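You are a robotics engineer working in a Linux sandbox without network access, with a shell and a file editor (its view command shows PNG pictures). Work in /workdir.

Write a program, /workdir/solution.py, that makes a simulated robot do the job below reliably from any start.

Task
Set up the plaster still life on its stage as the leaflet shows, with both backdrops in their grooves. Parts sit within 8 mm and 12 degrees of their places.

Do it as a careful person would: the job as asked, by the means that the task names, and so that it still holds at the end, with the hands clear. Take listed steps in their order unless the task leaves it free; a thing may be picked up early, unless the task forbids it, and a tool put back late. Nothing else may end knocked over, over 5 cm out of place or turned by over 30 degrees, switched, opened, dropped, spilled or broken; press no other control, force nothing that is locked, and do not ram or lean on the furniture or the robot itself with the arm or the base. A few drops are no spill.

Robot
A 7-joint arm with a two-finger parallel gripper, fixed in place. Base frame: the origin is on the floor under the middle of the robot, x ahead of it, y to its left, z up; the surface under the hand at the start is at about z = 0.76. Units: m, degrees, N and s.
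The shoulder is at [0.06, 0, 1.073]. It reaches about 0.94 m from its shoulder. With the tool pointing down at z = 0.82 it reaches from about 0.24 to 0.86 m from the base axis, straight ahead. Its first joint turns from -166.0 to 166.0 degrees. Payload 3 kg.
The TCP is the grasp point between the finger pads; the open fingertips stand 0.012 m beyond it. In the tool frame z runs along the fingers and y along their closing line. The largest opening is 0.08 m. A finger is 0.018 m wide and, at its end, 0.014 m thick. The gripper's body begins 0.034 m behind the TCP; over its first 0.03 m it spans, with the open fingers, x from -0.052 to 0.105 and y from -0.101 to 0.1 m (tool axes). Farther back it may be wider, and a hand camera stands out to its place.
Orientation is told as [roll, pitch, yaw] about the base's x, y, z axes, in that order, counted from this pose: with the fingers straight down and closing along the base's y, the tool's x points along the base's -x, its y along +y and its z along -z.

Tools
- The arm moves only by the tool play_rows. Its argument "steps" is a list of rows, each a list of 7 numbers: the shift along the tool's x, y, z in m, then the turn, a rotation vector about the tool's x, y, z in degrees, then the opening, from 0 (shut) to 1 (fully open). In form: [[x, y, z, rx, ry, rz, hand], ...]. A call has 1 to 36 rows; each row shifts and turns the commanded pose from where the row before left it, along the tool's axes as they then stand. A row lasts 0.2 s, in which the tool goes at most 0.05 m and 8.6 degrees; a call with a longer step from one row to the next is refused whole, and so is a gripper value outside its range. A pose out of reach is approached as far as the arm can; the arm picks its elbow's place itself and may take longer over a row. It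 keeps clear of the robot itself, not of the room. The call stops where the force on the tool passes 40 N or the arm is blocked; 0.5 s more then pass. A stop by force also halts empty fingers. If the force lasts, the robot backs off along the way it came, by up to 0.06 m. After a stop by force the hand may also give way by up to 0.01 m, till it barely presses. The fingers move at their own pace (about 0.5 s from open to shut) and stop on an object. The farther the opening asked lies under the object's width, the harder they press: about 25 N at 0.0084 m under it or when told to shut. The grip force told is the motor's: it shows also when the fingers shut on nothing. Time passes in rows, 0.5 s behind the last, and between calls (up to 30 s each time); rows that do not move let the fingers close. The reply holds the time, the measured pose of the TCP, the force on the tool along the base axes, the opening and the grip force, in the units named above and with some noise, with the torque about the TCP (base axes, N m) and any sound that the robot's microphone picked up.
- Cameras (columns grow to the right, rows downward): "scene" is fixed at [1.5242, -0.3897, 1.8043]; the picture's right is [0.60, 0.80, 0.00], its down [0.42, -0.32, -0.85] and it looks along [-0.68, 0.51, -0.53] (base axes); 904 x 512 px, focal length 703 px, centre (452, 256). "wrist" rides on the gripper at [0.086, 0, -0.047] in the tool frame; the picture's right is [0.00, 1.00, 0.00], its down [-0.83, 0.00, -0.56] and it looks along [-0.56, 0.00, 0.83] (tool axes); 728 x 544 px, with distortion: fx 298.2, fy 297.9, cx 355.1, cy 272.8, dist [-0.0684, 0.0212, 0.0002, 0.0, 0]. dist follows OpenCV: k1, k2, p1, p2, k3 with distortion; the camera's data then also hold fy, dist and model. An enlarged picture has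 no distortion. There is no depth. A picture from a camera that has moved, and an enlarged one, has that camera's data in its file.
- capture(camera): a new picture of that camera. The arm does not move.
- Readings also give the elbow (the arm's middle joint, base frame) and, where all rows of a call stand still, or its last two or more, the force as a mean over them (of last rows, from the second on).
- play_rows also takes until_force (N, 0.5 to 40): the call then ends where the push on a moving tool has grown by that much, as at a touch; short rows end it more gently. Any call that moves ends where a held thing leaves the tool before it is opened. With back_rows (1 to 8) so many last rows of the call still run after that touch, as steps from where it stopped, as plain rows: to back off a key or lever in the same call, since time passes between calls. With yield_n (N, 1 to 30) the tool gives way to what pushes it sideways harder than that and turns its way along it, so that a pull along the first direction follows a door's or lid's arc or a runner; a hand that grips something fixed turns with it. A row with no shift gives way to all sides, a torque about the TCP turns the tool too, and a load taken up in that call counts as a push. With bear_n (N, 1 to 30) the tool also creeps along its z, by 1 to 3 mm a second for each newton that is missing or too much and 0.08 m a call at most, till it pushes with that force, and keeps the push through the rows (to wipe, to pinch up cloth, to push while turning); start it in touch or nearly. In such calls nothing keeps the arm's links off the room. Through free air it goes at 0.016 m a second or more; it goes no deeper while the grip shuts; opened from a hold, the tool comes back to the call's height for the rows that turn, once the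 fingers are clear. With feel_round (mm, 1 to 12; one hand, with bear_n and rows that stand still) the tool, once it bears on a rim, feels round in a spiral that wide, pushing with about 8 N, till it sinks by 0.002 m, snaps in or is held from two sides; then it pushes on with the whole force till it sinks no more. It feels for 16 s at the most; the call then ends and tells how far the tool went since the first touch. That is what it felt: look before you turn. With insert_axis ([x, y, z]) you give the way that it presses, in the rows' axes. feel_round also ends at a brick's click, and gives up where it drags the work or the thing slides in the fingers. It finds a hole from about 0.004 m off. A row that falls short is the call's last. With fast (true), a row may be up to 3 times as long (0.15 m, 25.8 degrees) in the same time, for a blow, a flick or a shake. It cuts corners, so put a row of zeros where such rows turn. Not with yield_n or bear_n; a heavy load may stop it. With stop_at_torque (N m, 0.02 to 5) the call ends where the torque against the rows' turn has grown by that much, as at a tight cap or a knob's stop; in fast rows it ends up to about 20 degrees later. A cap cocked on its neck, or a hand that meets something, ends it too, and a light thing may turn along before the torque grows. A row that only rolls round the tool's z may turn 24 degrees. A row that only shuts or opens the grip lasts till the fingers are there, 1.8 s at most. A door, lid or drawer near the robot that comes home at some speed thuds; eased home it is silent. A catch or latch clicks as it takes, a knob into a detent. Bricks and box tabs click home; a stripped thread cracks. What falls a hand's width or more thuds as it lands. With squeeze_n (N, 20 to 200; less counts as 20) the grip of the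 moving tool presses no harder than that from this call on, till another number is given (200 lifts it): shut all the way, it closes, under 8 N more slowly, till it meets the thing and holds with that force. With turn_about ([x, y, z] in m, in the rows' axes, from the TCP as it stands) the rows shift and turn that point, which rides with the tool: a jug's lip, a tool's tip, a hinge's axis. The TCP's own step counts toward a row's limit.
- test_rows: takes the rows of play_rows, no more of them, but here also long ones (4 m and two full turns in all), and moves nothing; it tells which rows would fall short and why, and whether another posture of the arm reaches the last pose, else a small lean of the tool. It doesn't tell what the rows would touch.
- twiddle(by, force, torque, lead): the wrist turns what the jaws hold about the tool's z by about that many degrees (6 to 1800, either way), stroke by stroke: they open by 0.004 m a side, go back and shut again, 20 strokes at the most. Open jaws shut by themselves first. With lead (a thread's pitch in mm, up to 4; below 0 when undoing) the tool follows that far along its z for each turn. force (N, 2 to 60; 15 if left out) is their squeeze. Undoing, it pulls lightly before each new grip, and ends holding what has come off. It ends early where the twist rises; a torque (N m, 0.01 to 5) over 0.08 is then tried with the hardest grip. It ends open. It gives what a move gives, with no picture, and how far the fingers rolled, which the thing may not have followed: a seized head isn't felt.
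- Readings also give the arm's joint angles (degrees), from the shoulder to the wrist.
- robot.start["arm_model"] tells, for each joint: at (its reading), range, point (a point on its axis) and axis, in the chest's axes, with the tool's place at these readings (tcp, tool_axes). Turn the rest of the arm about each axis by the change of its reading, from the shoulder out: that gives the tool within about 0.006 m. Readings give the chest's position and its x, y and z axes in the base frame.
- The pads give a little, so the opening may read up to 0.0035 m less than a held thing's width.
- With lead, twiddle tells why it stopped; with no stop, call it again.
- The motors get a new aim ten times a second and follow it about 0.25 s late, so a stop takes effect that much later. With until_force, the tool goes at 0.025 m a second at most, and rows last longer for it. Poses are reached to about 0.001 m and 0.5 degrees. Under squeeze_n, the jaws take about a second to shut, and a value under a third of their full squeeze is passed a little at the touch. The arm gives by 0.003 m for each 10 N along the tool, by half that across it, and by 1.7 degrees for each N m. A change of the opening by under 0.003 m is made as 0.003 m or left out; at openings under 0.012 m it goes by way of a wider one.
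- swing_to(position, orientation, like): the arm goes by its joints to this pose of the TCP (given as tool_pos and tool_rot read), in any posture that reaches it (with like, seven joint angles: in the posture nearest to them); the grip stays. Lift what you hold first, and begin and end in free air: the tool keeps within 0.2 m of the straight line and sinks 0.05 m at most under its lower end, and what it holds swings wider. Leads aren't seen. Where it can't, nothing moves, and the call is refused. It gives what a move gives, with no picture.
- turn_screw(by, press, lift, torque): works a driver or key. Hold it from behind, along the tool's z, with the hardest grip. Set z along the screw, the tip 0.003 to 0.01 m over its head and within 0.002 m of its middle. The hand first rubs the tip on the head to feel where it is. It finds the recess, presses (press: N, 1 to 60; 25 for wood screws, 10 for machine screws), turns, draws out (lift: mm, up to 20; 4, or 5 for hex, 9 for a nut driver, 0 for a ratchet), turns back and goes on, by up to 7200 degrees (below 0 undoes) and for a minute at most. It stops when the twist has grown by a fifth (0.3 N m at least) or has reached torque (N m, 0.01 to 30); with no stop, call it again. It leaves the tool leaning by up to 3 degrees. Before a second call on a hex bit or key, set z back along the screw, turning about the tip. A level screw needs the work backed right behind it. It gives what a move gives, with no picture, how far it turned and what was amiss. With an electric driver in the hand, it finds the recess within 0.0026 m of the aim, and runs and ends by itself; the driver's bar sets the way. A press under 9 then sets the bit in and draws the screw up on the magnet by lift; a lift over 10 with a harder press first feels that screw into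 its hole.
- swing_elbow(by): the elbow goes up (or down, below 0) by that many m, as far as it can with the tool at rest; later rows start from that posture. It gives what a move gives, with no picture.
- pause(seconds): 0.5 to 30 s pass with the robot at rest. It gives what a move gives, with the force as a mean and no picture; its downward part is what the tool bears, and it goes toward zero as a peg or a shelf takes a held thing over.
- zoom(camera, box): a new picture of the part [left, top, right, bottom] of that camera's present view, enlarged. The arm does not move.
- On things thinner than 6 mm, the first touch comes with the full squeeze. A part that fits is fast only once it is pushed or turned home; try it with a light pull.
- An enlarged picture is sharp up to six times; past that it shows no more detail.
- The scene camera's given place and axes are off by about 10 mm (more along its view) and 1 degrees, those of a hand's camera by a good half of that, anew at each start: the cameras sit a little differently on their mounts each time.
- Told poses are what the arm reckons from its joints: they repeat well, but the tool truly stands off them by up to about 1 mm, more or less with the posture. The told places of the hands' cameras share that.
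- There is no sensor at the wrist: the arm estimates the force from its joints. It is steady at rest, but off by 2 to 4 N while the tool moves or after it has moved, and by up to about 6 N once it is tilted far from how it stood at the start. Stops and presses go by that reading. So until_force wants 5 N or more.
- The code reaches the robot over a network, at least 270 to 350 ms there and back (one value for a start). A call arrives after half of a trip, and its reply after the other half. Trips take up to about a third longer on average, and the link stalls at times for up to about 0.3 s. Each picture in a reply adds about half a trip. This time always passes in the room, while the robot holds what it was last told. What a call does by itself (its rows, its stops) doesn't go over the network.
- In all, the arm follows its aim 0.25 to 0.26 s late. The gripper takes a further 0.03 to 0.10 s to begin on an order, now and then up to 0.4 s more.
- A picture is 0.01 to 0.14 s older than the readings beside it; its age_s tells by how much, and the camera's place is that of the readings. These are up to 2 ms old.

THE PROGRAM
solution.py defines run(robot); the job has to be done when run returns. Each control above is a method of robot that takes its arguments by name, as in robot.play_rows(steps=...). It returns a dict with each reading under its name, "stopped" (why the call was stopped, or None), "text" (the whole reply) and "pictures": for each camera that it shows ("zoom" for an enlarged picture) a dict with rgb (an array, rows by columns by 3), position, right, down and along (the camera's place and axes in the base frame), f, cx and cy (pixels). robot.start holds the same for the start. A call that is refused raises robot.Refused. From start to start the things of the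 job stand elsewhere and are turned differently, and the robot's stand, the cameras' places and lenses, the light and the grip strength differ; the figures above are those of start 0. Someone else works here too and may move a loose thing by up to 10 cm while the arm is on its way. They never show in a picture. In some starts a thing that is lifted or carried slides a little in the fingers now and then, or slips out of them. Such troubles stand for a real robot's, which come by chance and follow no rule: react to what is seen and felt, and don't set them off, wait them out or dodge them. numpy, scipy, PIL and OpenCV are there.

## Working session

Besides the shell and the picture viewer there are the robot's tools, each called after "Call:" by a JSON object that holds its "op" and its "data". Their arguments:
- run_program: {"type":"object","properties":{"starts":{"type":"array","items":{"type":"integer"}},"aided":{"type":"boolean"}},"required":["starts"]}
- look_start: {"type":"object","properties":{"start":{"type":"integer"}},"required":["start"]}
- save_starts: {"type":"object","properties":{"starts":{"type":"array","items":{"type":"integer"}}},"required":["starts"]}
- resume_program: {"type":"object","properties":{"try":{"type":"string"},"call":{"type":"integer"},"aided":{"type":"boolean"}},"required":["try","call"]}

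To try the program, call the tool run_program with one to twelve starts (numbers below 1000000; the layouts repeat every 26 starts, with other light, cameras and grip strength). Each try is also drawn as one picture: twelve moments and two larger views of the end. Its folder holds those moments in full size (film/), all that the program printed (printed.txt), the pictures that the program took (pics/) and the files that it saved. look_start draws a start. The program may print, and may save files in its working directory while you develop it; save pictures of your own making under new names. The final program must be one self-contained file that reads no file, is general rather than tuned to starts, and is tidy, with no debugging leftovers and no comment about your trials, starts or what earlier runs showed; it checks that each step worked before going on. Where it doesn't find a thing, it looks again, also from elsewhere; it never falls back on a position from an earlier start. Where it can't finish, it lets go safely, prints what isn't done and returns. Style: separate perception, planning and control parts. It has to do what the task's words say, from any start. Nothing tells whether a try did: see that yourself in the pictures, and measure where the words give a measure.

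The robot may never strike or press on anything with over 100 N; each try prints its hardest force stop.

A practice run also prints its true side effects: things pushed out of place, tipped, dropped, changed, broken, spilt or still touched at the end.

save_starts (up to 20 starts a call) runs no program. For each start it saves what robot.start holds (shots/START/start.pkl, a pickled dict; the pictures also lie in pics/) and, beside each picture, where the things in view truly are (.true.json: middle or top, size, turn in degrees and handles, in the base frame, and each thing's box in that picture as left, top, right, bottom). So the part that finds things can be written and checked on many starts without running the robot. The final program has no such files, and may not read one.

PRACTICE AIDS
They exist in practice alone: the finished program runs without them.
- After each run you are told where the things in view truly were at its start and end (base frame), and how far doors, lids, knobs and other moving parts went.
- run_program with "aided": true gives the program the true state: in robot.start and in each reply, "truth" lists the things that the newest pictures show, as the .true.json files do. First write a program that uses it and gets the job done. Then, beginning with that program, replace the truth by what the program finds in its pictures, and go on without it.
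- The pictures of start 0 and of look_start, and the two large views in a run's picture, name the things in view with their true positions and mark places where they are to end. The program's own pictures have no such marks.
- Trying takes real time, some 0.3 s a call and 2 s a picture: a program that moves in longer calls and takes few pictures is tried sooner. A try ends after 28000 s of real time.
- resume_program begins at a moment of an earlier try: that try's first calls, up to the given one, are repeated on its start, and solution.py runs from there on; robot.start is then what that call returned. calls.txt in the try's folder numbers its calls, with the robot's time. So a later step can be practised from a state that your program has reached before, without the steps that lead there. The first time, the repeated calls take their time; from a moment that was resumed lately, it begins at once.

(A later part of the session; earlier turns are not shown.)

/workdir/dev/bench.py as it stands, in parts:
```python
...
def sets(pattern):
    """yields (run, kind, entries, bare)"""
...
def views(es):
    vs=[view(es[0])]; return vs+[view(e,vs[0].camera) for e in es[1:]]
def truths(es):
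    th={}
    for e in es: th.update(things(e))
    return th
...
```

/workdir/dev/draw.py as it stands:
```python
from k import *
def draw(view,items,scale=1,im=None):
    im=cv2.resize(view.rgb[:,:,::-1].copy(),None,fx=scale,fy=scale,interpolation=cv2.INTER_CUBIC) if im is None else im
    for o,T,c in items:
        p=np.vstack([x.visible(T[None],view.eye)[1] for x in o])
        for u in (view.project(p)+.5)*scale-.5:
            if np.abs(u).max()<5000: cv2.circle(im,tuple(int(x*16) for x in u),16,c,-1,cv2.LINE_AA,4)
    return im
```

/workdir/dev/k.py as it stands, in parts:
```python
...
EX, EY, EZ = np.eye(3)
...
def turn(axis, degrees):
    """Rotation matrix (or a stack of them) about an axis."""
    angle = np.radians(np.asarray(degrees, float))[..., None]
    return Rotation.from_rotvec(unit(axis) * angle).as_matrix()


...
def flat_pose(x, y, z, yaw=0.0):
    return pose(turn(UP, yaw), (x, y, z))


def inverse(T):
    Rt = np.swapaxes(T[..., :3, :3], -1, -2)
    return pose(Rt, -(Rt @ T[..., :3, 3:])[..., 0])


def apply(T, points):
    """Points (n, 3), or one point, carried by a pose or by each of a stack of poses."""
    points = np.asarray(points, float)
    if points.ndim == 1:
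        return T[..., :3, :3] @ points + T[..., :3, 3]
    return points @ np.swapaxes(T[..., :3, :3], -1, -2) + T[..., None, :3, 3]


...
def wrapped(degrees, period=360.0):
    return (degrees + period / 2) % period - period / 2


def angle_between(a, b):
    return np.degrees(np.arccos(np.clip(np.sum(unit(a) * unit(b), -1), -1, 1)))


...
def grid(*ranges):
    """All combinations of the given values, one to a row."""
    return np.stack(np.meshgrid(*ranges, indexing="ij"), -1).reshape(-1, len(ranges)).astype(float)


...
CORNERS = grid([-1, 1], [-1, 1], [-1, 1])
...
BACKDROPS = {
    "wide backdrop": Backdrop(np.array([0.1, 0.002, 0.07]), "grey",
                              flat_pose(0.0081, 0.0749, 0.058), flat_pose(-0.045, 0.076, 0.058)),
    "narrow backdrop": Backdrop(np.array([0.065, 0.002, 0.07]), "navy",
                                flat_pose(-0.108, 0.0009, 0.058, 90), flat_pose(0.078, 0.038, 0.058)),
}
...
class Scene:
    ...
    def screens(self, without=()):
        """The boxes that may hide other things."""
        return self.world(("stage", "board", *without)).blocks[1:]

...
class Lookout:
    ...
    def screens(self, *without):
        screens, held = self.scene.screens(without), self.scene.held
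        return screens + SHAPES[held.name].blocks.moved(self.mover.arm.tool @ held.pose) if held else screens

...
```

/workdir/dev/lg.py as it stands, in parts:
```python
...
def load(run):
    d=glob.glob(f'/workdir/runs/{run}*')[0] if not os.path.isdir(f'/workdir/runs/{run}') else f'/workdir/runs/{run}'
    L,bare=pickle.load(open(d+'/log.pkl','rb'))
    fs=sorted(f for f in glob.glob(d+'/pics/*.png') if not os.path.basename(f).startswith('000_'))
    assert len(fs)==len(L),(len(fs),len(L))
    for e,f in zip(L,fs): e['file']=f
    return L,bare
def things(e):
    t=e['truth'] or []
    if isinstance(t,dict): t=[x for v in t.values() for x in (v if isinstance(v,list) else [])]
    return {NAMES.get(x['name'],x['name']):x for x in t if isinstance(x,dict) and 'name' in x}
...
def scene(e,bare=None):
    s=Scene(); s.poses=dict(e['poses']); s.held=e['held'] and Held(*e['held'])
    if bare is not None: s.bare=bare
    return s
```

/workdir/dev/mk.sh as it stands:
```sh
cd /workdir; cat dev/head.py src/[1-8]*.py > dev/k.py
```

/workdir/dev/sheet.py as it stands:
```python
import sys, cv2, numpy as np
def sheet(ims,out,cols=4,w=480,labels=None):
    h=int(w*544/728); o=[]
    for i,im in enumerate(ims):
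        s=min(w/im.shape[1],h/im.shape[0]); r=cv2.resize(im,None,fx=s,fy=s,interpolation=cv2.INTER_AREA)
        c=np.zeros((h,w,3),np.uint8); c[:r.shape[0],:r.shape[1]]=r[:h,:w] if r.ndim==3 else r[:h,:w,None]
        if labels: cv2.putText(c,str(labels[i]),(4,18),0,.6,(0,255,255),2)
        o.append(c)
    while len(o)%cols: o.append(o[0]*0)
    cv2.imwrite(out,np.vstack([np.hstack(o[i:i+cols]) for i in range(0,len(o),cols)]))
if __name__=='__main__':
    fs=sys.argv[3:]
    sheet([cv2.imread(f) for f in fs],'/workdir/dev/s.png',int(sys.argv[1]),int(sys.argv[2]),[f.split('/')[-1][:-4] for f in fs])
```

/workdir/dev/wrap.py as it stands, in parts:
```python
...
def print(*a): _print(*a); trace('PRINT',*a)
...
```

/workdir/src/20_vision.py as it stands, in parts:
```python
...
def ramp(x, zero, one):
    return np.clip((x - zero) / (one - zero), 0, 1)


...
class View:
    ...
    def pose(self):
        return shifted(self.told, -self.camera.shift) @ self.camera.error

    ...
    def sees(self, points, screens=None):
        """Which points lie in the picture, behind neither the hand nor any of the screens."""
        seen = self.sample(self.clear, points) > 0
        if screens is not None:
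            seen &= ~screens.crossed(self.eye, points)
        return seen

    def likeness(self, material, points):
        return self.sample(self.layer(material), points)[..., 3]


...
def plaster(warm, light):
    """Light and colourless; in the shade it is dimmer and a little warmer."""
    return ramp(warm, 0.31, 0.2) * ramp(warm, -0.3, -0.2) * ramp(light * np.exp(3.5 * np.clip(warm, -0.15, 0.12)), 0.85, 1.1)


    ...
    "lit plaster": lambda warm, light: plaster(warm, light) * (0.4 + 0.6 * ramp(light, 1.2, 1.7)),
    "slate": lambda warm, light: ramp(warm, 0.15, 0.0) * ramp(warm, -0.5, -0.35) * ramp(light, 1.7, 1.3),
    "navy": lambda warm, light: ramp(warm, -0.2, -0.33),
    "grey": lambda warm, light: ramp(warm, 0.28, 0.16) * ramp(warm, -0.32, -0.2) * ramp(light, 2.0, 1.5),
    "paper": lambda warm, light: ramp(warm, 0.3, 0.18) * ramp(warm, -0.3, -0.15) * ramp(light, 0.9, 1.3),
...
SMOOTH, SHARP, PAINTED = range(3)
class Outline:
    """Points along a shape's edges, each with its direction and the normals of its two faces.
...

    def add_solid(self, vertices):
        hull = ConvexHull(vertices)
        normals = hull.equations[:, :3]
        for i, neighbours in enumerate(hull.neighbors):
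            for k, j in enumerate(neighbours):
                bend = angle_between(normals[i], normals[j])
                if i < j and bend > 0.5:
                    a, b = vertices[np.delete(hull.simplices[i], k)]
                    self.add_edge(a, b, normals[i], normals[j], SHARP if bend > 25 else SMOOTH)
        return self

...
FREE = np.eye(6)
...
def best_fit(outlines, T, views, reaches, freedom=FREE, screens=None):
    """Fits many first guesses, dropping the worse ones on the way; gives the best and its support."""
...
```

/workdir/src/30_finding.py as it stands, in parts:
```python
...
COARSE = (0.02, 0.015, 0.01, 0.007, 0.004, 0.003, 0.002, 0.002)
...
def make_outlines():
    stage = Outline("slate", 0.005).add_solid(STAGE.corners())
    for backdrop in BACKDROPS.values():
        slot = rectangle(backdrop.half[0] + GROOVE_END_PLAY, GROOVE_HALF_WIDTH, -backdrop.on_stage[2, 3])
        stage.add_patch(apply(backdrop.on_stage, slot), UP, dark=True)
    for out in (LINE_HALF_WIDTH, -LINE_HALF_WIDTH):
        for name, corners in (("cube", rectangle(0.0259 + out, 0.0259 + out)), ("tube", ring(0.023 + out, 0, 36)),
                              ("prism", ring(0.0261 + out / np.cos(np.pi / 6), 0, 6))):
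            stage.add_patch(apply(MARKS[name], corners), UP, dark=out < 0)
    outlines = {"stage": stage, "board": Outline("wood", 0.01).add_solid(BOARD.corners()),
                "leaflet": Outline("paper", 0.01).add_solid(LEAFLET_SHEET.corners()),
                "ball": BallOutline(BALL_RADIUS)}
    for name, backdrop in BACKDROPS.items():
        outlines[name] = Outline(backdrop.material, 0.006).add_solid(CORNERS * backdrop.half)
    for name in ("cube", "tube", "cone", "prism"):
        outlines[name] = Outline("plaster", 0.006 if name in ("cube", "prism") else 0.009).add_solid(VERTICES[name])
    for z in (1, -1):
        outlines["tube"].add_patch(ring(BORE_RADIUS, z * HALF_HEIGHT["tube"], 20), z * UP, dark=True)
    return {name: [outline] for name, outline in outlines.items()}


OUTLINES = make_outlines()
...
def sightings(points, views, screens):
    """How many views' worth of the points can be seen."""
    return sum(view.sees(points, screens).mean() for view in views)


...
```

```bash
cd /workdir; cat src/80_job.py; cat dev/wrap.py dev/head.py dev/lg.py dev/bench.py dev/p1.py dev/show.py
```

```text
# ======================================================================================
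# The job
# ======================================================================================

PLACE_DISTANCE, PLACE_ANGLE = 0.006, 9.0
SEATED = 0.004
MOST_SETBACKS = 5


class Job:
    """Sets up the still life, step by step as the leaflet shows."""

    def __init__(self, robot):
        self.scene = Scene()
        self.planner = Planner(Kinematics(robot.start), self.scene)
        self.arm = Arm(robot)
        self.mover = Mover(self.arm, self.planner)
        self.lookout = Lookout(Eyes(robot, self.arm), self.mover)
        self.stage_judged = None

    def in_place(self, name):
        poses = self.scene.poses
        if name not in poses or "stage" not in poses:
            return False
        distance, angle = misplacement(name, poses[name], poses["stage"] @ PLACES[name])
        return distance < PLACE_DISTANCE and angle < PLACE_ANGLE

    def to_do(self):
        return [name for name in PLACES if not self.in_place(name)]

    def run(self):
        self.lookout.survey()
        setbacks = 0
        while self.to_do() or not self.inspect():
            try:
                self.bring_stage_near()
                self.step(self.to_do()[0])
            except Setback as setback:
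                print(f"Setback: {setback}.")
                setbacks += 1
                if setbacks > MOST_SETBACKS:
                    raise
                self.let_go()

    def step(self, name):
        trace("STEP", name)
        if name in BACKDROPS:
            self.set_backdrop(name)
        else:
            self.set_part(name)

    # ---------------------------------------------------------------- the stage

    def bring_stage_near(self):
        """Pushes the stage toward the robot if the steps to come would be out of easy reach."""
        stage = self.scene.poses["stage"]
        if self.stage_judged is not None and pose_gap(stage, self.stage_judged)[0] < 0.008:
            return
        wish = self.planner.stage_wish(self.to_do())
        trace("wish", wish)
        if wish is not None:
            goal, inward = stage[:3, 3] + wish, unit(wish)
            for _ in range(6):
                wish = goal - self.scene.poses["stage"][:3, 3]
                push = self.planner.stage_push(wish) if wish @ inward > 0.005 else None
                if push is None or push.tool is None:
                    break
                trace("stage push", push.cost, (push.end - push.tool)[:3, 3] * 1000, tilt_of(push.tool), push.joints[3])
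                self.arm.set_opening(push.opening)
                self.mover.go(push, HOVER)
                if self.lookout.check_stage():
                    self.shove(push, 25.0)
                self.lookout.search_stage()
        self.stage_judged = self.scene.poses["stage"]

    def shove(self, push, force):
        """Lowers the fingertips beside a thing, pushes it, and draws back and up."""
        self.mover.slide(push.tool)
        self.arm.follow([push.end], 0.003, until_force=force)
        back = unit(push.tool[:3, 3] - push.end[:3, 3])
        self.arm.move([shifted(self.arm.tool, 0.006 * back), shifted(self.arm.tool, 0.006 * back + HOVER * UP)], SLOW)

    # ---------------------------------------------------------------- taking and letting go

    def take(self, name, grasp):
        """From above the thing: lowers the open hand, grips, checks the grip and lifts."""
        tools = self.scene.poses[name] @ self.turn_of(name, self.scene.poses[name], grasp.tool) @ grasp.tool
        self.mover.slide(shifted(tools, 0.035 * way_out(tools)))
        self.mover.slide(tools)
        self.arm.settle(tools)
        held = inverse(self.arm.tool) @ self.scene.poses[name]
        self.arm.set_opening(0.0)
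        trace("grip", name, self.arm.opening, grasp.width, self.arm.force)
        if not -0.006 < self.arm.opening - grasp.width < 0.006 or self.arm.opening < 0.002:
            self.arm.set_opening(grasp.span + 2 * FINGER_ROOM)
            raise Setback(f"the fingers did not close on the {name} as expected")
        held[1, 3] = 0.0
        self.scene.held, self.grasp = Held(name, held), grasp
        del self.scene.poses[name]
        self.arm.move([shifted(self.arm.tool, 0.016 * UP), shifted(self.arm.tool, 0.04 * UP)], [0.004, SLOW])

    def turn_of(self, name, T, grasp_tool):
        """Of the thing's like-looking turns, the one for which the grasp is nearest to the hand's attitude."""
        angle = pose_gap(T @ SYMMETRIES[name] @ grasp_tool, self.arm.tool)[1]
        return SYMMETRIES[name][np.argmin(angle)]

    def holds(self):
        return self.scene.held is not None and self.arm.opening > max(0.002, 0.4 * self.grasp.width)

    def release(self):
        name, held = self.scene.held
        self.scene.poses[name] = self.arm.tool @ held
        self.scene.held = None
        self.arm.set_opening(max(self.arm.opening, self.grasp.span) + 2 * RELEASE_ROOM)
        self.mover.rise(HOVER)

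    def carry_to(self, target, hover):
        """Brings the held thing above its target, a function of the scene; gives the tool's pose there."""
        name = self.scene.held.name
        for arrived in (False, True, True, True):
            grasp = self.grasp._replace(tool=inverse(self.scene.held.pose))
            stance = self.planner.stance(name, target(), grasp, RELEASE_ROOM, self.planner.surroundings(), self.arm.joints)
            trace("carry", stance.cost, tilt_of(stance.tool), stance.joints[3])
            if not np.isfinite(stance.cost):
                raise Setback(f"the {name} can't be set down as it is held")
            distance, angle = pose_gap(shifted(stance.tool, hover * way_out(stance.tool)), self.arm.tool)
            if distance < 0.004 and angle < 3:
                break
            self.mover.go(stance, hover, stop_above=not arrived)
            if not self.holds():
                raise Setback(f"the {name} slipped out of the fingers")
            if self.on_stage(target()) and not self.lookout.check_stage():
                self.lookout.search_stage()
            if name in PARTS:
                self.lookout.check_held()
        return stance.tool

    def on_stage(self, T):
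        return np.all(np.abs(apply(inverse(self.scene.poses["stage"]), T[:3, 3])[:2]) < STAGE.halves[0, :2])

    def let_go(self):
        """After a setback: frees the hand, setting down what it still holds, and draws it up."""
        if self.holds():
            name = self.scene.held.name
            if name in BACKDROPS:
                self.insert(lambda: self.scene.poses["board"] @ BACKDROPS[name].on_board)
            else:
                self.set_down(lambda: self.taken_from)
            return
        if self.scene.held:
            self.last_near = self.arm.tool[:3, 3]
            self.scene.held = None
        self.arm.follow([shifted(self.arm.tool, 0.05 * way_out(self.arm.tool))], SLOW)

    # ---------------------------------------------------------------- the backdrops

    def set_backdrop(self, name):
        standing = [other for other in BACKDROPS if other not in self.scene.riders()]
        self.lookout.examine_board(standing, CLOSE_LEANS, 0.19)
        plan = self.planner.transfer(name, self.scene.poses[name], self.planner.targets(name), self.arm.joints)
        if plan is None:
            raise Setback(f"there is no way to move the {name}")
        trace("plan", plan.cost, plan.grasp.tool[:3, 3], tilt_of(plan.pick.tool))
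        self.arm.set_opening(plan.grasp.span + 2 * FINGER_ROOM)
        self.mover.go(plan.pick, 0.04)
        self.take(name, plan.grasp)
        self.scene.held = Held(name, inverse(plan.grasp.tool))
        self.insert(lambda: self.scene.poses["stage"] @ PLACES[name])

    def insert(self, slot):
        """Lowers the held backdrop into a groove, feeling for it if need be, and lets go."""
        name = self.scene.held.name
        for attempt in range(3):
            seated = self.carry_to(slot, GROOVE_DEPTH + 0.012)
            above = shifted(seated, (GROOVE_DEPTH + 0.004) * UP)
            self.mover.slide(above, 0.004)
            self.arm.settle(above)
            self.arm.follow([shifted(above, -(GROOVE_DEPTH + 0.006) * UP)], CREEP, until_force=TOUCH_FORCE)
            trace("down", (inverse(seated) @ self.arm.tool)[:3, 3] * 1000, self.arm.force)
            if self.arm.tool[2, 3] - seated[2, 3] > SEATED:
                self.arm.play(np.array([self.arm.tool] * 5), bear_n=8, feel_round=4,
                              insert_axis=(-self.arm.tool[2, :3]).tolist())
                trace("felt", (inverse(seated) @ self.arm.tool)[:3, 3] * 1000, self.arm.force, self.arm.reply["stopped"])
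            if self.arm.tool[2, 3] - seated[2, 3] < SEATED:
                self.arm.follow([shifted(self.arm.tool, -0.003 * UP)], CREEP, until_force=TOUCH_FORCE)
                self.release()
                self.scene.poses[name] = slot()
                return
            self.arm.move([shifted(self.arm.tool, 0.02 * UP)], SLOW)
        raise Setback(f"the {name} did not go into its groove")

    # ---------------------------------------------------------------- the plaster parts

    def set_part(self, name):
        self.arm.set_opening(FULL_OPENING)
        self.lookout.examine_part(name)
        source = self.scene.poses[name]
        if name == "cube" and self.cube_is_pushable():
            return self.push_cube()
        plan = self.planner.transfer(name, source, self.planner.targets(name), self.arm.joints)
        direct = plan is not None and (plan.cost < 9 or not self.needs_standing_up(name))
        if not direct:
            upright = self.scene.poses["board"][:3, :3] @ turn(UP, [0, 40] if name in ("cube", "prism") else [0])
            plan = self.planner.transfer(name, source, self.planner.rests(name, upright), self.arm.joints) or plan
        if plan is None:
            raise Setback(f"there is no way to move the {name}")
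        trace("plan", direct, plan.cost, plan.grasp.tool[:3, 3], tilt_of(plan.pick.tool), plan.pick.joints[3])
        self.arm.set_opening(plan.grasp.span + 2 * FINGER_ROOM)
        self.mover.go(plan.pick, HOVER)
        if not self.lookout.check_part(name, freedom=ON_LEVEL):
            raise Setback(f"the {name} is not where it was")
        self.taken_from = self.scene.poses[name]
        self.take(name, plan.grasp)
        if self.on_stage(plan.target):
            on_stage = inverse(self.scene.poses["stage"]) @ plan.target
            self.set_down(lambda: self.scene.poses["stage"] @ on_stage)
            if name == "cube" and self.cube_is_pushable():
                self.push_cube()
        else:
            self.set_down(lambda: plan.target)

    def needs_standing_up(self, name):
        return name not in ("cube", "ball") and abs(self.scene.poses[name][2, 2]) < 0.98

    def set_down(self, target):
        name = self.scene.held.name
        tool = self.carry_to(target, 0.025)
        self.mover.slide(shifted(tool, 0.006 * UP), 0.004)
        press = 0.0 if name == "ball" else 0.0015
        self.arm.follow([shifted(tool, -press * UP)], CREEP, until_force=TOUCH_FORCE)
        trace("set down", (self.arm.tool - tool)[:3, 3] * 1000, self.arm.force)
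        self.release()
        self.scene.poses[name] = target()
        if not self.lookout.check_part(name, freedom=ON_LEVEL):
            self.lookout.examine_part(name)
        trace("placed", name, misplacement(name, self.scene.poses[name], target()))

    def cube_is_pushable(self):
        """Whether the cube stands on the stage, in line before its square."""
        goal = self.scene.poses["stage"] @ PLACES["cube"]
        side, short, height = apply(inverse(goal), self.scene.poses["cube"][:3, 3])
        angle = misplacement("cube", self.scene.poses["cube"], goal)[1]
        return -0.11 < short < 0 and abs(side) < 0.004 - 0.3 * short and abs(height) < 0.006 and angle < 25

    def push_cube(self):
        """Slides the cube into the corner between the backdrops, where the hand has no room to hold it."""
        self.arm.set_opening(FULL_OPENING)
        for _ in range(4):
            goal, cube = self.scene.poses["stage"] @ PLACES["cube"], self.scene.poses["cube"]
            way = goal[:3, 3] - cube[:3, 3]
            if way @ goal[:3, 1] < 0.002 or not self.cube_is_pushable():
                break
            if np.linalg.norm(way) > 0.03:
                goal = shifted(goal, -0.018 * goal[:3, 1])
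            push = self.planner.cube_push(cube, goal, self.arm.joints)
            if not np.isfinite(push.cost):
                raise Setback("the cube can't be pushed to its place")
            self.mover.go(push, 0.03)
            self.shove(push, GUARD_FORCE)
            self.scene.poses["cube"] = goal
            if not self.lookout.check_stage():
                self.lookout.search_stage()
            if not self.lookout.check_part("cube", freedom=ON_LEVEL):
                self.lookout.examine_part("cube")
            trace("pushed", (inverse(self.scene.poses["stage"] @ PLACES["cube"]) @ self.scene.poses["cube"])[:3, 3] * 1000)

    # ---------------------------------------------------------------- the end

    def inspect(self):
        """Looks over the finished stage; tells whether all is in place."""
        self.arm.set_opening(FULL_OPENING)
        self.lookout.views_of(self.lookout.points_of("stage"), CLOSE_LEANS[:1], 0.36, 0.03)
        return True


def run(robot):
    job = Job(robot)
    try:
        job.run()
    except Setback as setback:
        print(f"Gave up: {setback}.")
    print("Not done: " + ", ".join(job.to_do()) + "." if job.to_do() else "The still life is set up.")


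import inspect as _inspect, traceback as _tb
_LOG=[]; _STATE={'t':0,'calls':0}
def _fmt(x):
    if isinstance(x,np.ndarray): return np.array2string(x,precision=3 if np.abs(x).max()<1.5 else 1,suppress_small=True,separator=',').replace(' ','')
    if isinstance(x,(float,np.floating)): return '%.3g'%x
    if isinstance(x,tuple): return '('+','.join(map(_fmt,x))+')'
    return str(x)[:90]
def trace(*a): _STATE['f'].write('%4d %4.0fs '%(_STATE['calls'],_STATE['t'])+' '.join(map(_fmt,a))+'\n'); _STATE['f'].flush()
class _Proxy:
    def __init__(s,r): s.r=r; s.start=r.start; s.Refused=r.Refused
    def __getattr__(s,n):
        def call(**kw):
            rep=getattr(s.r,n)(**kw); _STATE['calls']+=1; _STATE['t']=rep.get('time_s',_STATE['t']); job=_STATE['job']
            if n in('capture','zoom'):
                _LOG.append(dict(call=_STATE['calls'],who=[f.function for f in _inspect.stack(0)[1:7]],tool=job.arm.tool,opening=job.arm.opening,truth=rep.get('truth'),
                    poses=dict(job.scene.poses),held=job.scene.held and tuple(job.scene.held),camera=dict(job.lookout.camera.__dict__)))
            elif rep.get('stopped') and 'as much as was asked' not in rep['stopped']: trace('STOP',rep['stopped'])
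            return rep
        return call
_Job=Job; _run=run
class Job(_Job):
    def __init__(s,robot): _STATE['job']=s; super().__init__(robot)
_print=print
def print(*a): _print(*a); trace('PRINT',*a)
def run(robot):
    _STATE['f']=open('trace.txt','w'); t0=time.time()
    try: _run(_Proxy(robot))
    except Exception: _STATE['f'].write(_tb.format_exc()); raise
    finally:
        trace('real',time.time()-t0,'cpu',time.process_time()); pickle.dump((_LOG,_STATE['job'].scene.bare),open('log.pkl','wb'))
import numpy as np, cv2, time, pickle, json
from collections import namedtuple
from copy import deepcopy
from itertools import product
from scipy import ndimage
from scipy.sparse import csr_matrix
from scipy.spatial import ConvexHull
from scipy.spatial.transform import Rotation, Slerp
def trace(*a): pass
from k import *
from pics import picture
import glob,os
NAMES={'plaster cube':'cube','plaster tube':'tube','plaster cone':'cone','plaster ball':'ball','plaster prism':'prism','wide backdrop':'wide backdrop','narrow backdrop':'narrow backdrop','still-life stage':'stage','cast board':'board','still-life leaflet':'leaflet'}
def load(run):
    d=glob.glob(f'/workdir/runs/{run}*')[0] if not os.path.isdir(f'/workdir/runs/{run}') else f'/workdir/runs/{run}'
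    L,bare=pickle.load(open(d+'/log.pkl','rb'))
    fs=sorted(f for f in glob.glob(d+'/pics/*.png') if not os.path.basename(f).startswith('000_'))
    assert len(fs)==len(L),(len(fs),len(L))
    for e,f in zip(L,fs): e['file']=f
    return L,bare
def things(e):
    t=e['truth'] or []
    if isinstance(t,dict): t=[x for v in t.values() for x in (v if isinstance(v,list) else [])]
    return {NAMES.get(x['name'],x['name']):x for x in t if isinstance(x,dict) and 'name' in x}
def view(e,camera=None):
    if camera is None:
        camera=Camera.__new__(Camera); camera.__dict__.update(e['camera'])
    return View(picture(e['file']),camera,e['tool'],e['opening'])
def scene(e,bare=None):
    s=Scene(); s.poses=dict(e['poses']); s.held=e['held'] and Held(*e['held'])
    if bare is not None: s.bare=bare
    return s
from lg import *
def sets(pattern):
    """yields (run, kind, entries, bare)"""
    for d in sorted(glob.glob(f'/workdir/runs/{pattern}*')):
        run=os.path.basename(d)
        try: L,b=load(run)
        except Exception as x: print(run,x); continue
        G=[]
        for e in L:
            w=[f for f in e['who'] if f not in('close','wide','call')]
            key=(tuple(w),tuple(sorted(e['poses'])),tuple(np.concatenate([T[:3,3] for T in e['poses'].values()] or [[0]]).round(5)))
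            lim=4 if w[1] in('hunt_part','examine_board') else 2
            if G and G[-1][0]==key and w[0]=='views_of' and len(G[-1][1])<lim: G[-1][1].append(e)
            else: G.append((key,[e]))
        for key,es in G: yield run,key[0],es,b
def views(es):
    vs=[view(es[0])]; return vs+[view(e,vs[0].camera) for e in es[1:]]
def truths(es):
    th={}
    for e in es: th.update(things(e))
    return th
def true_scene(es,bare):
    s=scene(es[0],bare)
    for n in PARTS: s.poses.pop(n,None)
    return s
from lg import *
from truth import start
def planner(run,call):
    L,b=load(run); e=min(L,key=lambda x:abs(x['call']-call)); sc=scene(e,b); K=Kinematics(start(int(run.split('start')[1])%26)); return Planner(K,sc),e
if __name__=='__main__':
    P,e=planner('013_start3',235); sc=P.scene; q=P.kinematics.solve(e['tool'])[0][0]
    ar=P.surroundings('ball')
    for g in GRASPS['ball']:
        t=time.time(); a=P.stance('ball',sc.poses['ball'],g,FINGER_ROOM,ar); b=P.stance('ball',P.targets('ball')[0][0],g,RELEASE_ROOM,ar); print(a.cost,b.cost,time.time()-t)
        T=sc.poses['ball']@SYMMETRIES['ball']@g.tool; c=hand_shape(.058).clearance(T,ar[0]); print(np.sort(c)[-5:],tilt_of(T[c.argmax()]),sc.poses['ball'][:3,2])
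    print(apply(inverse(sc.poses['stage']),sc.poses['ball'][:3,3]),apply(inverse(sc.poses['board']),sc.poses['ball'][:3,3]))
    P,e=planner('013_start0',27); sc=P.scene; K=P.kinematics; q=K.solve(e['tool'])[0][0]; n='wide backdrop'
    plan=P.transfer(n,sc.poses[n],P.targets(n),q); print(plan.cost,plan.grasp.tool[:3,3],plan.pick.joints.round())
    del sc.poses[n]; st=P.stance(n,plan.target,plan.grasp,RELEASE_ROOM,P.surroundings(),plan.pick.joints); print(st.joints.round())
    for h in(0,.024,.06,.1,.14,.18,.22): print(h,K.solve(shifted(st.tool,h*UP),st.joints)[1],K.solve(shifted(plan.pick.tool,h*UP),plan.pick.joints)[1])
from lg import *
from draw import draw
from sheet import sheet
import sys
def show(specs,cols=4,w=400,overlay=False):
    ims=[];labs=[]
    for run,calls in specs:
        L,b=load(run)
        for c in calls:
            e=min(L,key=lambda x:abs(x['call']-c)); v=view(e)
            items=[(OUTLINES[n],T,(0,0,255)) for n,T in e['poses'].items()] if overlay else []
            ims.append(draw(v,items)); labs.append('%s:%d'%(run.split('start')[1],c))
    sheet(ims,'/workdir/dev/s.png',cols,w,labs)
if __name__=='__main__':
    specs=[(a.split(':')[0].replace('_','_start'),[int(c) for c in a.split(':')[1].split(',')]) for a in sys.argv[1:] if ':' in a]
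    opts=[a for a in sys.argv[1:] if ':' not in a]
    show(specs,int(opts[0]) if opts else 4,int(opts[1]) if len(opts)>1 else 400,'o' in opts)
```

View /workdir/start0/pics/000_scene.png

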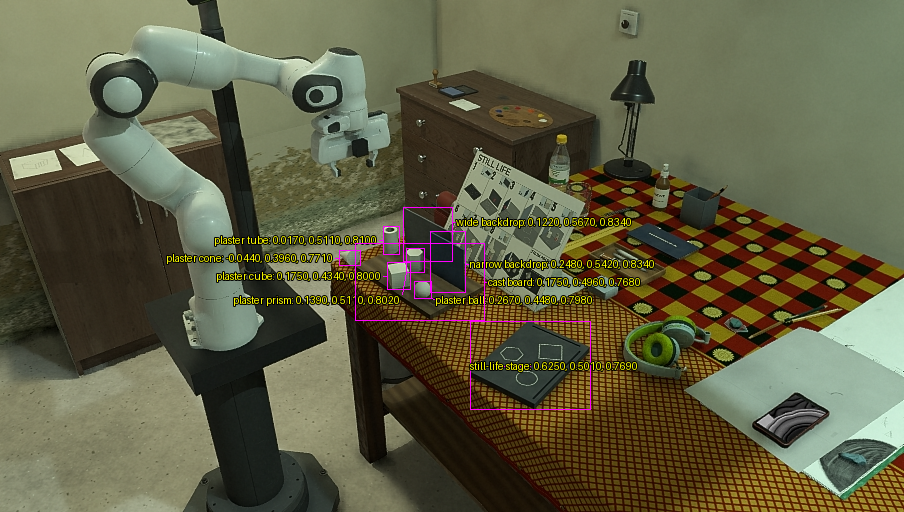

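```bash
cd /workdir; ls runs | tr '\n' ' '; ls runs/013_start7; cat runs/013_start7/trace.txt | cut -c1-170; cat dev/m1.py
```

```text
002_start1 004_start10 005_start17 006_start7 007_start0 007_start1 007_start11 007_start2 007_start21 007_start22 007_start23 007_start25 007_start3 007_start4 007_start6 007_start8 008_start18 009_start18 009_start5 010_start22 010_start4 010_start8 011_start14 011_start9 012_start10 012_start14 012_start22 013_start0 013_start1 013_start11 013_start13 013_start15 013_start18 013_start2 013_start21 013_start3 013_start5 013_start6 013_start7 calls.txt
film
film.png
log.pkl
pics
printed.txt
solution.py
trace.txt
   4    9s overview 0.546 0.377 0.229
  15   47s calibration 0.744 5 [-2.7,2.1,1.8]
  23   70s wide backdrop 0.396 0.346 [0.165,-0.771,0.]
  23   70s narrow backdrop 0.418 0.346 [-0.296,-0.606,0.]
  23   70s found ball 0.781 [0.274,0.54,0.798]
  23   70s found cone 0.769 [0.008,0.494,0.805]
  23   70s found cube 0.717 [0.059,0.631,0.799]
  23   70s found prism 0.622 [0.194,0.528,0.801]
  23   70s found tube 0.62 [0.312,0.724,0.796]
  23   70s wish None
  23   70s STEP wide backdrop
  27  101s wide backdrop 0.381 0.33 [-0.153,-0.818,0.]
  27  101s narrow backdrop 0.446 0.33 [-0.417,-0.627,0.]
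  27  101s plan 1.81 [0.042,0.,0.052] 20
  34  132s grip wide backdrop 0.0037 0.004 [-1.1,2.1,1.4]
  35  135s carry 0.511 20 60.7
  37  140s stage 0.852 [0.205,-0.424] -0.00615
  37  140s carry 0.501 20 60.8
  39  143s stage 0.852 [-0.143,-0.047] 0.00956
  39  143s carry 0.496 20 60.9
  43  152s down [-0.442,-0.264,-0.374] [0.5,1.3,2.8]
  46  158s STEP narrow backdrop
  50  167s narrow backdrop 0.461 0.453 [-0.488,-0.677,0.]
  50  167s plan 8.39e-14 [0.,0.,0.052] 0
  57  182s grip narrow backdrop 0.0037 0.004 [-0.6,1.9,0.]
  58  185s carry 8.39e-14 0 86.2
  60  190s stage 0.891 [-0.278,0.149] -0.191
  60  190s carry 6.51e-16 0 86.1
  62  193s stage 0.894 [0.292,0.602] 0.108
  62  193s carry 4.55e-15 0 86
  66  202s down [-0.169,0.18,0.1] [-0.5,-1.6,3.1]
  69  208s STEP cube
  74  218s check cube 0.618 [-0.56,0.481,0.393] 0.939
  74  218s plan True 0.74 [0.,0.,0.008] 0.207 108
  77  227s check cube 0 [5.8,2.,0.] 0.895
  77  227s PRINT Setback: the cube is not where it was.
  78  231s STEP cube
  83  242s check cube 0 [6.5,1.8,-0.4] 2.61
  83  242s found cube 0.63 [0.107,0.6,0.8]
  87  252s check cube 0.645 [0.007,-0.004,-0.1] 0.406
  87  252s plan True 0.74 [0.,0.,0.008] 0.279 115
  90  261s check cube 0.624 [-0.022,0.616,0.] 0.108
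  95  270s grip cube 0.048 0.048 [-0.7,0.2,0.4]
  96  274s carry 0.106 0.277 72.1
  97  277s STOP stopped in row 9: the held thing left the tool; the commanded pose is now the measured one
  97  277s PRINT Setback: the arm was stopped: stopped in row 9: the held thing left the tool; the commande
  98  280s STEP cube
 107  302s found cube 0.662 [0.108,0.6,0.799]
 111  313s check cube 0.671 [0.115,0.485,0.278] 0.5
 111  313s plan True 0.74 [0.,0.,0.008] 0.17 115
 114  321s check cube 0.639 [0.212,0.367,0.] 0.184
 119  330s grip cube 0.048 0.048 [-0.6,0.9,0.2]
 120  334s carry 0.064 0.26 71.8
 122  340s stage 0.696 [-0.32,-0.589] 0.0927
 123  340s held cube 0.529 [1.22,0.267,-0.386] 0.695
 123  340s carry 0.252 0.943 70.5
 125  344s stage 0.642 [-0.201,0.735] 0.658
 126  344s held cube 0.123 [-0.958,-0.338,1.137] 2.45
 126  344s carry 0.252 0.943 70.2
 128  350s set down [0.475,0.245,0.111] [0.1,-0.3,3.8]
 131  355s check cube 0.671 [-0.144,-0.242,0.] 0.382
 131  355s placed cube (0.000281,0.382)
 137  371s stage 0.608 [0.035,-0.696] -0.686
 138  371s check cube 0.404 [-0.643,0.934,0.] 0.93
 138  371s pushed [0.1,-16.9,0.]
 143  382s stage 0.662 [0.351,-0.056] -0.0628
 144  382s check cube 0.352 [0.411,-0.333,0.] 0.853
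 144  382s pushed [0.112,-0.517,0.]
 144  382s STEP tube
 149  396s check tube 0.669 [-0.221,-0.49,0.255] 0.69
 149  396s plan False 6.38 [0.,0.,0.027] 4.9 61.4
 152  407s check tube 0.672 [-0.053,-0.017,0.] 0.113
 157  417s grip tube 0.0407 0.042 [0.8,0.4,1.2]
 158  420s carry 2.96 60 132
 160  425s held tube 0.417 [0.177,0.242,1.285] 0.517
 160  425s carry 2.75 59.5 132
 161  428s STOP stopped in row 6: the held thing left the tool; the commanded pose is now the measured one
 161  428s PRINT Setback: the arm was stopped: stopped in row 6: the held thing left the tool; the commande
 162  431s STEP tube
 171  453s found tube 0.259 [0.392,0.757,0.802]
 179  475s found tube 0.544 [0.523,0.94,0.794]
 183  486s check tube 0.402 [-6.3,-1.2,1.] 10.7
 183  486s found tube 0.317 [0.465,0.828,0.789]
 191  505s found tube 0.225 [0.533,0.953,0.777]
 199  527s found tube 0.153 [0.392,0.758,0.8]
 207  553s found tube 0.39 [0.515,0.94,0.793]
 215  574s found tube 0.334 [0.108,0.56,0.809]
 224  600s found tube 0.706 [0.109,0.56,0.809]
 228  612s check tube 0.705 [-0.135,0.43,1.143] 0.846
 228  612s plan True 1.97 [0.,0.,0.018] 30 113
 231  630s check tube 0.651 [0.615,0.272,0.] 0.132
 236  639s grip tube 0.0418 0.042 [-0.2,0.6,0.5]
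 237  643s carry 1.52 29.7 53.3
 239  651s stage 0.885 [0.648,-0.727] 0.0718
 240  651s held tube 0.455 [-0.9,0.2,-1.8] 0.628
 240  651s carry 1.78 29.1 52.3
 242  655s stage 0.86 [-0.832,0.549] 0.0115
 243  655s held tube 0.235 [0.895,-0.491,1.003] 8.27
 243  655s carry 1.77 29.1 52.4
 245  661s set down [0.539,0.699,1.411] [-3.,-1.4,5.]
 248  666s check tube 0.185 [0.766,0.362,0.] 0.397
 252  675s check tube 0.59 [1.9,0.1,-0.4] 2.41
 252  675s placed tube (0.00199,2.21)
 252  675s STEP cone
 257  686s check cone 0.629 [-0.1,0.3,1.7] 1.08
 257  686s plan True 4.1 [0.,0.,0.014] 20.4 150
 260  703s check cone 0.752 [0.982,0.17,0.] 0.21
 264  711s grip cone 0.0202 0.0209 [-0.8,1.7,0.1]
 265  715s carry 2.65 9.98 78.4
 267  724s stage 0.672 [0.152,-0.246] 0.0565
 268  724s held cone 0.553 [4.6,-0.1,2.8] 5.55
 268  724s carry 0.729 4.44 68.8
 270  729s stage 0.817 [0.137,0.413] -0.0452
 271  729s held cone 0.232 [-3.,-2.6,13.] 9.13
 271  729s carry 0.659 4.44 68.2
 273  733s stage 0.828 [0.006,0.109] 0.0104
 274  733s held cone 0.236 [8.5,-3.,7.3] 27.9
 274  733s carry 0.659 4.44 68.2
 276  739s set down [0.7,-0.2,4.7] [-0.5,0.8,0.9]
 279  743s check cone 0.483 [0.4,6.1,0.] 0.108
 279  743s placed cone (0.00607,0)
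 279  743s STEP ball
 284  753s check ball 0.776 [-0.912,-0.005,0.016] 0
 284  753s plan True 3.16 [0.,0.,0.006] 0 120
 287  766s check ball 0.515 [0.155,0.035,0.] 0
 292  776s grip ball 0.0429 0.044 [-0.6,0.2,0.1]
 293  779s carry 2.74 48.6 60.4
 295  790s stage 0.675 [0.373,-0.263] -0.0692
 296  790s held ball 0.646 [-8.5,0.5,-0.8] 12
 296  790s carry 3.54 36.7 43.5
 298  796s stage 0.727 [-0.624,0.113] 0.114
 299  796s held ball 0.409 [0.9,-2.8,7.2] 28
 299  796s carry 2.36 19.6 53.8
 301  808s stage 0.889 [0.068,-0.446] -0.114
 302  808s held ball 0.0826 [2.8,1.7,8.3] 6.61e-06
 302  808s carry 2.32 19.6 54
 304  815s set down [-0.885,-0.039,-0.382] [-0.4,1.,0.5]
 307  820s check ball 0.67 [-1.2,1.8,0.] 1.71e-06
 307  820s placed ball (0.00216,0)
 307  820s STEP prism
 312  832s check prism 0.55 [-0.853,0.135,0.128] 0.703
 312  832s plan True 0.864 [0.,0.,0.019] 10.1 126
 315  840s check prism 0.576 [0.445,0.24,0.] 0.213
 320  849s grip prism 0.0414 0.0416 [-0.4,0.2,0.5]
 321  852s carry 0.39 9.83 75.9
 323  862s stage 0.848 [0.137,0.447] 0.0328
 324  862s held prism 0.443 [-1.275,0.261,1.063] 0.704
 324  862s carry 0.216 9.13 74.7
 326  866s stage 0.862 [0.018,0.309] 0.0657
 327  866s held prism 0.423 [-1.2,0.1,9.2] 13.6
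 327  866s carry 1.26 22.7 68.9
 330  878s stage 0.74 [-0.247,0.002] -0.135
 331  878s held prism 0.405 [1.8,-0.1,-0.6] 15.6
 331  878s carry 0.196 7.11 73.3
 334  890s stage 0.864 [-0.127,-0.25] 0.122
 335  890s held prism 0.44 [-2.7,-0.,1.] 14.2
 337  896s set down [-0.3,-0.2,-1.6] [-1.4,-0.1,0.1]
 340  901s check prism 0.717 [-1.7,0.2,0.] 0.065
 340  901s placed prism (0.00167,0.065)
 343  906s PRINT The still life is set up.
 343  906s real 1.45e+03 cpu 209
from lg import *
from sheet import sheet
import sys
ims=[]
for run in sys.argv[1:]:
    L,b=load(run); sc=scene(L[14],b); im=np.zeros((440,440,3),np.uint8)
    px=lambda p:(int((p[0]+.6)*250),int((1.2-p[1])*250))
    for p in TABLE_CELLS[sc.table_margin(TABLE_CELLS)>0]: cv2.circle(im,px(p),2,(60,60,60),-1)
    for p in TABLE_CELLS[b]: cv2.circle(im,px(p),2,(0,160,255),-1)
    for p in sc.clutter().points: cv2.circle(im,px(p),2,(255,0,255),-1)
    for n,T in sc.poses.items():
        for p in apply(T,SHAPES[n].points): cv2.circle(im,px(p),0,(255,255,255),-1)
    cv2.circle(im,px((0,0)),5,(0,255,0),-1); ims.append(im[:330])
sheet(ims,'s.png',3,440,sys.argv[1:])
```

```bash
cd /workdir/dev; cat t13.py b_lik.py truth.py | cut -c1-260; python - <<'E'
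from lg import *
L,b=load('013_start7'); print(json.dumps(things(L[30])['narrow backdrop'])); print(json.dumps(things(L[-1]),indent=None)[:1500])
E
```

```text
from lg import *
import sys
for d in sorted(glob.glob('/workdir/runs/01[23]*')):
    run=os.path.basename(d); L,b=load(run)
    vs=[view(e) for e in L[:2]]; cam=vs[0].camera; vs[1].camera=cam; cam.error=np.eye(4)
    gauge_colours(cam,vs[0]); n0,l0=cam.neutral,cam.level
    th={**things(L[1]),**things(L[0])}; t=th['stage']; T0=flat_pose(*t['centre'][:2],STAGE_TOP,t['yaw'])
    T,s=find_stage(vs)
    T2,s2=best_fit(OUTLINES['stage'],T0@jolts(.01),vs,COARSE,ON_LEVEL)
    gauge_colours_on_stage(cam,T2,vs)
    print(run,'guess %.2f %.0f true %.2f %.0f'%(n0,l0,cam.neutral,cam.level),'found %.2f'%s,np.round(pose_gap(T,T0),3),'at truth %.2f'%s2,np.round(pose_gap(T2,T0),3), 'per view',[round(best_fit(OUTLINES['stage'],T0@jolts(.014),[v],COARSE,FREE[[0,1,2,5]])[1],2)
from bench import *
from sheet import sheet
import sys
ims=[]
for a in sys.argv[1:]:
    r,c,n=a.split(':')
    run,kind,es,bare=min([x for x in sets('01[2-9]_start'+r) if x[0].endswith('start'+r)],key=lambda x:abs(x[2][0]['call']-int(c)))
    vs=views(es); th=truths(es); c=np.array(th[n]['centre']); print(scene(es[0],bare).table_margin(c),c)
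    for v in vs:
        im=v.rgb[:,:,::-1]; r=int(v.f*.06/np.linalg.norm(c-v.eye)); u=np.clip(v.project(c).astype(int),[r,r],[im.shape[1]-r,im.shape[0]-r]); sl=(slice(u[1]-r,u[1]+r),slice(u[0]-r,u[0]+r))
        ims+=[im[sl],(v.layer('plaster')[...,3][sl]*255).astype(np.uint8)]
        _,w,l=v.colour_terms(); print(v.sees(c[None]),v.sample(w,c[None])-v.camera.neutral,v.sample(l,c[None])/v.camera.level)
sheet(ims,'s.png',8,180)
import json,glob,pickle,numpy as np
def truth(s):
    th={}
    for f in sorted(glob.glob(f'/workdir/shots/{s}/pics/*.true.json')):
        for t in json.load(open(f))['things']: th.setdefault(t['name'],t)
    return th
def start(s): return pickle.load(open(f'/workdir/shots/{s}/start.pkl','rb'))
{"name": "narrow backdrop", "centre": [0.435, 0.609, 0.836], "size": [0.13, 0.004, 0.14], "yaw": -81.0, "tilt": 2, "foot_top_z": [0.766, 0.906]}
{"stage": {"name": "still-life stage", "centre": [0.54, 0.624, 0.769], "size": [0.24, 0.17, 0.018], "yaw": 9.0, "tilt": 0, "foot_top_z": [0.76, 0.778]}, "wide backdrop": {"name": "wide backdrop", "centre": [0.535, 0.701, 0.836], "size": [0.2, 0.004, 0.14], "yaw": 9.0, "tilt": 2, "foot_top_z": [0.766, 0.906]}, "narrow backdrop": {"name": "narrow backdrop", "centre": [0.435, 0.609, 0.836], "size": [0.13, 0.004, 0.14], "yaw": -81.0, "tilt": 2, "foot_top_z": [0.766, 0.906]}, "cube": {"name": "plaster cube", "centre": [0.49, 0.639, 0.802], "size": [0.048, 0.048, 0.048], "yaw": 129.0, "tilt": 0, "foot_top_z": [0.778, 0.826]}, "tube": {"name": "plaster tube", "centre": [0.597, 0.663, 0.812], "size": [0.042, 0.042, 0.068], "yaw": -3.0, "tilt": 0, "foot_top_z": [0.778, 0.846]}, "cone": {"name": "plaster cone", "centre": [0.49, 0.642, 0.866], "size": [0.044, 0.044, 0.08], "yaw": -30.0, "tilt": 0, "foot_top_z": [0.826, 0.906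]}, "ball": {"name": "plaster ball", "centre": [0.597, 0.663, 0.864], "size": [0.044, 0.044, 0.044], "yaw": -15.0, "tilt": 4, "foot_top_z": [0.84, 0.888]}, "prism": {"name": "plaster prism", "centre": [0.556, 0.582, 0.804], "size": [0.048, 0.042, 0.052], "yaw": -111.0, "tilt": 0, "foot_top_z": [0.778, 0.83]}, "plain ear cup": {"name": "plain ear cup", "centre": [0.801, 0.83, 0.801], "handles": [[0.807, 0.856, 0.829]], "moves": "turns", "axis": [0.0, 0.0, -1.0], "pivot": [0.866, 0.808, 0.807], "now": 0.0, "shut_open": [0.0, 95.0]}}
```

```bash
cd /workdir; cp -r src src_013b; python - <<'E'
import re
def sub(path, a, b, n=1):
    s=open(path).read(); assert s.count(a)>=1,(path,a); open(path,'w').write(s.replace(a,b) if n==0 else s.replace(a,b,n))
v='src/20_vision.py'
sub(v,'''    return ramp(warm, 0.31, 0.2) * ramp(warm, -0.3, -0.2) * ramp(light * np.exp(3.5 * np.clip(warm, -0.15, 0.12)), 0.85, 1.1)
''','''    bright = ramp(light * np.exp(3.5 * np.clip(warm, -0.15, 0.12)), 0.85, 1.1)
    return bright * ramp(warm, 0.31, 0.2) * ramp(warm, -0.3, -0.2)


def unshaded(warm, light):
    """The warmth that a dark surface would have outside of the shade."""
    return warm + 0.2 * np.log(np.clip(light, 0.3, 1.0))
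''')
sub(v,'''"slate": lambda warm, light: ramp(warm, 0.15, 0.0) * ramp(warm, -0.5, -0.35) * ramp(light, 1.7, 1.3),''',
'''"slate": lambda warm, light: ramp(unshaded(warm, light), 0.15, 0) * ramp(warm, -0.5, -0.35) * ramp(light, 1.7, 1.3),''')
sub(v,'''"grey": lambda warm, light: ramp(warm, 0.28, 0.16) * ramp(warm, -0.32, -0.2) * ramp(light, 2.0, 1.5),''',
'''"grey": lambda warm, light: ramp(unshaded(warm, light), 0.28, 0.16) * ramp(warm, -0.32, -0.2) * ramp(light, 2, 1.5),''')
sub(v,'''    def add_solid(self, vertices):
        hull''','''    def add_solid(self, vertices, creases=True):
        """A convex body; without creases, only its silhouette counts."""
        hull''')
sub(v,"SHARP if bend > 25 else SMOOTH","SHARP if creases and bend > 25 else SMOOTH")
f='src/30_finding.py'
sub(f,"Outline(backdrop.material, 0.006).add_solid(CORNERS * backdrop.half)","Outline(backdrop.material, 0.006).add_solid(CORNERS * backdrop.half, creases=False)")
E
sh dev/mk.sh; cd dev; cat > b_bd.py <<'E'
from bench import *
import sys
# backdrop 6-DOF following on recorded two-view sets
def true_T(t): return flat_pose(*t['centre'],t['yaw'])
for run,kind,es,bare in sets(sys.argv[1]):
    if len(es)!=2: continue
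    vs=views(es); th=truths(es); sc=scene(es[0],bare); out=[]
    for n in BACKDROPS:
        if n not in sc.poses or n not in th: continue
        T=sc.poses[n]; scr=sc.screens([n]); body=apply(T,grid(np.linspace(-.9,.9,7),[0],np.linspace(-.7,.9,5))*BACKDROPS[n].half)
        seen=sightings(body,vs,scr)
        if seen<1.2: continue
        t=time.time()
        G=T@pose(turn(EX,[-2.5,0,2.5]),[[0,.0025,0],[0,0,0],[0,-.0025,0]])
        F,s=best_fit(OUTLINES[n],G,vs,COARSE[3:],FREE,scr)
        fill=np.concatenate([v.likeness(BACKDROPS[n].material,body)[v.sees(body,scr)] for v in vs]).mean()
        d=(inverse(true_T(th[n]))@F); ang=Rotation.from_matrix(d[:3,:3]).as_rotvec(degrees=True)
        face=[int(angle_between(v.eye-T[:3,3],T[:3,1])) for v in vs]
        print(run[4:],es[0]['call'],n[:4],'seen %.1f sup %.2f fill %.2f'%(seen,s,fill),(d[:3,3]*1000).round(1),wrapped(ang,180).round(1),th[n]['tilt'],face)
E
python b_bd.py '013_start[567]' | head -70
```

```text
start5 66 wide seen 1.7 sup 0.64 fill 0.94 [ 0.  -0.8  0.6] [ 4.1  0.  -0.2] 2 [115, 105]
start5 66 narr seen 2.0 sup 0.57 fill 0.95 [0.6 0.5 1. ] [ 2.   0.1 -0.1] 1 [113, 98]
start5 89 narr seen 2.0 sup 0.58 fill 1.00 [ 0.9 -0.1  1.3] [ 2.2  0.  -0.1] 2 [113, 98]
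start5 144 wide seen 1.7 sup 0.41 fill 0.98 [ 0.5 -2.4  7.3] [-4.6  6.2  0.8] 2 [80, 111]
start5 144 narr seen 1.7 sup 0.64 fill 1.00 [ 1.1 -0.  10.6] [0.5 0.2 0.2] 0 [92, 131]
start5 171 wide seen 2.0 sup 0.54 fill 0.95 [-0.3 -0.2  1.5] [0.2 3.6 0.2] 2 [80, 95]
start5 171 narr seen 1.9 sup 0.54 fill 0.98 [0.8 1.9 0.7] [1.2 0.3 0.5] 0 [103, 122]
start5 178 wide seen 2.0 sup 0.49 fill 0.93 [-0.5 -0.2  1.8] [0.2 3.5 0.2] 2 [81, 95]
start5 178 narr seen 1.9 sup 0.54 fill 0.99 [0.6 2.  0.1] [1.1 0.3 0.5] 0 [103, 122]
start5 185 wide seen 2.0 sup 0.52 fill 0.93 [-0.5 -0.3  0.9] [-0.   3.5  0.3] 2 [81, 96]
start5 185 narr seen 1.9 sup 0.54 fill 1.00 [0.8 1.7 0.7] [1.2 0.2 0.4] 0 [103, 122]
start5 197 wide seen 1.4 sup 0.45 fill 0.95 [-0.2 -1.2 -3.3] [2.3 0.6 0.2] 2 [76, 101]
start5 245 wide seen 1.7 sup 0.44 fill 0.98 [-1.6  0.3  0.1] [0.2 4.5 0.3] 2 [78, 105]
start5 245 narr seen 2.0 sup 0.71 fill 0.99 [ 0.6  0.7 -0.7] [0.1 0.1 0.2] 0 [90, 123]
start5 265 wide seen 1.9 sup 0.57 fill 0.91 [ -0.2  -0.5 -12.2] [-0.1  6.4  0.5] 2 [81, 96]
start5 265 narr seen 1.9 sup 0.59 fill 0.99 [0.3 1.7 0.1] [1.  0.3 0.4] 0 [103, 122]
start5 278 wide seen 1.5 sup 0.48 fill 0.97 [ 0.3 -0.6  0.7] [-1.1 -3.  -0.6] 2 [78, 99]
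start6 25 wide seen 1.7 sup 0.74 fill 0.99 [ 0.2  0.8 -0.9] [ 4.5 -0.2 -0. ] 2 [111, 109]
start6 25 narr seen 1.9 sup 0.57 fill 0.99 [1.  0.  2.3] [ 2.9 -0.   0.2] 2 [108, 102]
start6 49 narr seen 1.8 sup 0.56 fill 0.99 [1.9 0.1 4.4] [ 3.2 -0.5 -0.1] 2 [107, 103]
start6 148 wide seen 1.5 sup 0.61 fill 0.99 [ 0.2  0.1 10.3] [ 0.6 -0.2  0.2] 0 [93, 126]
start6 218 wide seen 2.0 sup 0.54 fill 1.00 [0.4 2.8 8.4] [-2.9  0.2  0.1] 0 [80, 61]
start6 218 narr seen 1.4 sup 0.75 fill 0.80 [-1.2  2.3  0.4] [-0.6  1.3 -0.6] 2 [88, 104]
start6 222 narr seen 1.7 sup 0.75 fill 0.96 [1.3 0.1 9.5] [-1.3  0.1 -0.7] 2 [90, 66]
start6 230 narr seen 2.0 sup 0.61 fill 1.00 [ 0.2  0.4 -0.4] [-1.3  0.1 -0.8] 2 [100, 75]
start7 25 wide seen 1.8 sup 0.66 fill 0.97 [-0.1 -0.5 -0.6] [ 4.3 -0.7 -0.4] 2 [112, 109]
start7 25 narr seen 1.9 sup 0.50 fill 0.96 [-0.4  1.   2.5] [2.8 0.5 0.1] 1 [109, 102]
start7 48 narr seen 2.0 sup 0.52 fill 0.96 [-0.1  0.5  1.8] [2.6 0.3 0. ] 2 [108, 102]
start7 250 wide seen 1.3 sup 0.54 fill 0.89 [ 0.5 -0.2 -0.5] [-2.7  0.  -0.4] 2 [123, 88]
```

```bash
cd /workdir/dev; python show.py 013_5:144,146,265,267 013_6:148,150,218,220 4 400 o
```

```text
(no output)
```

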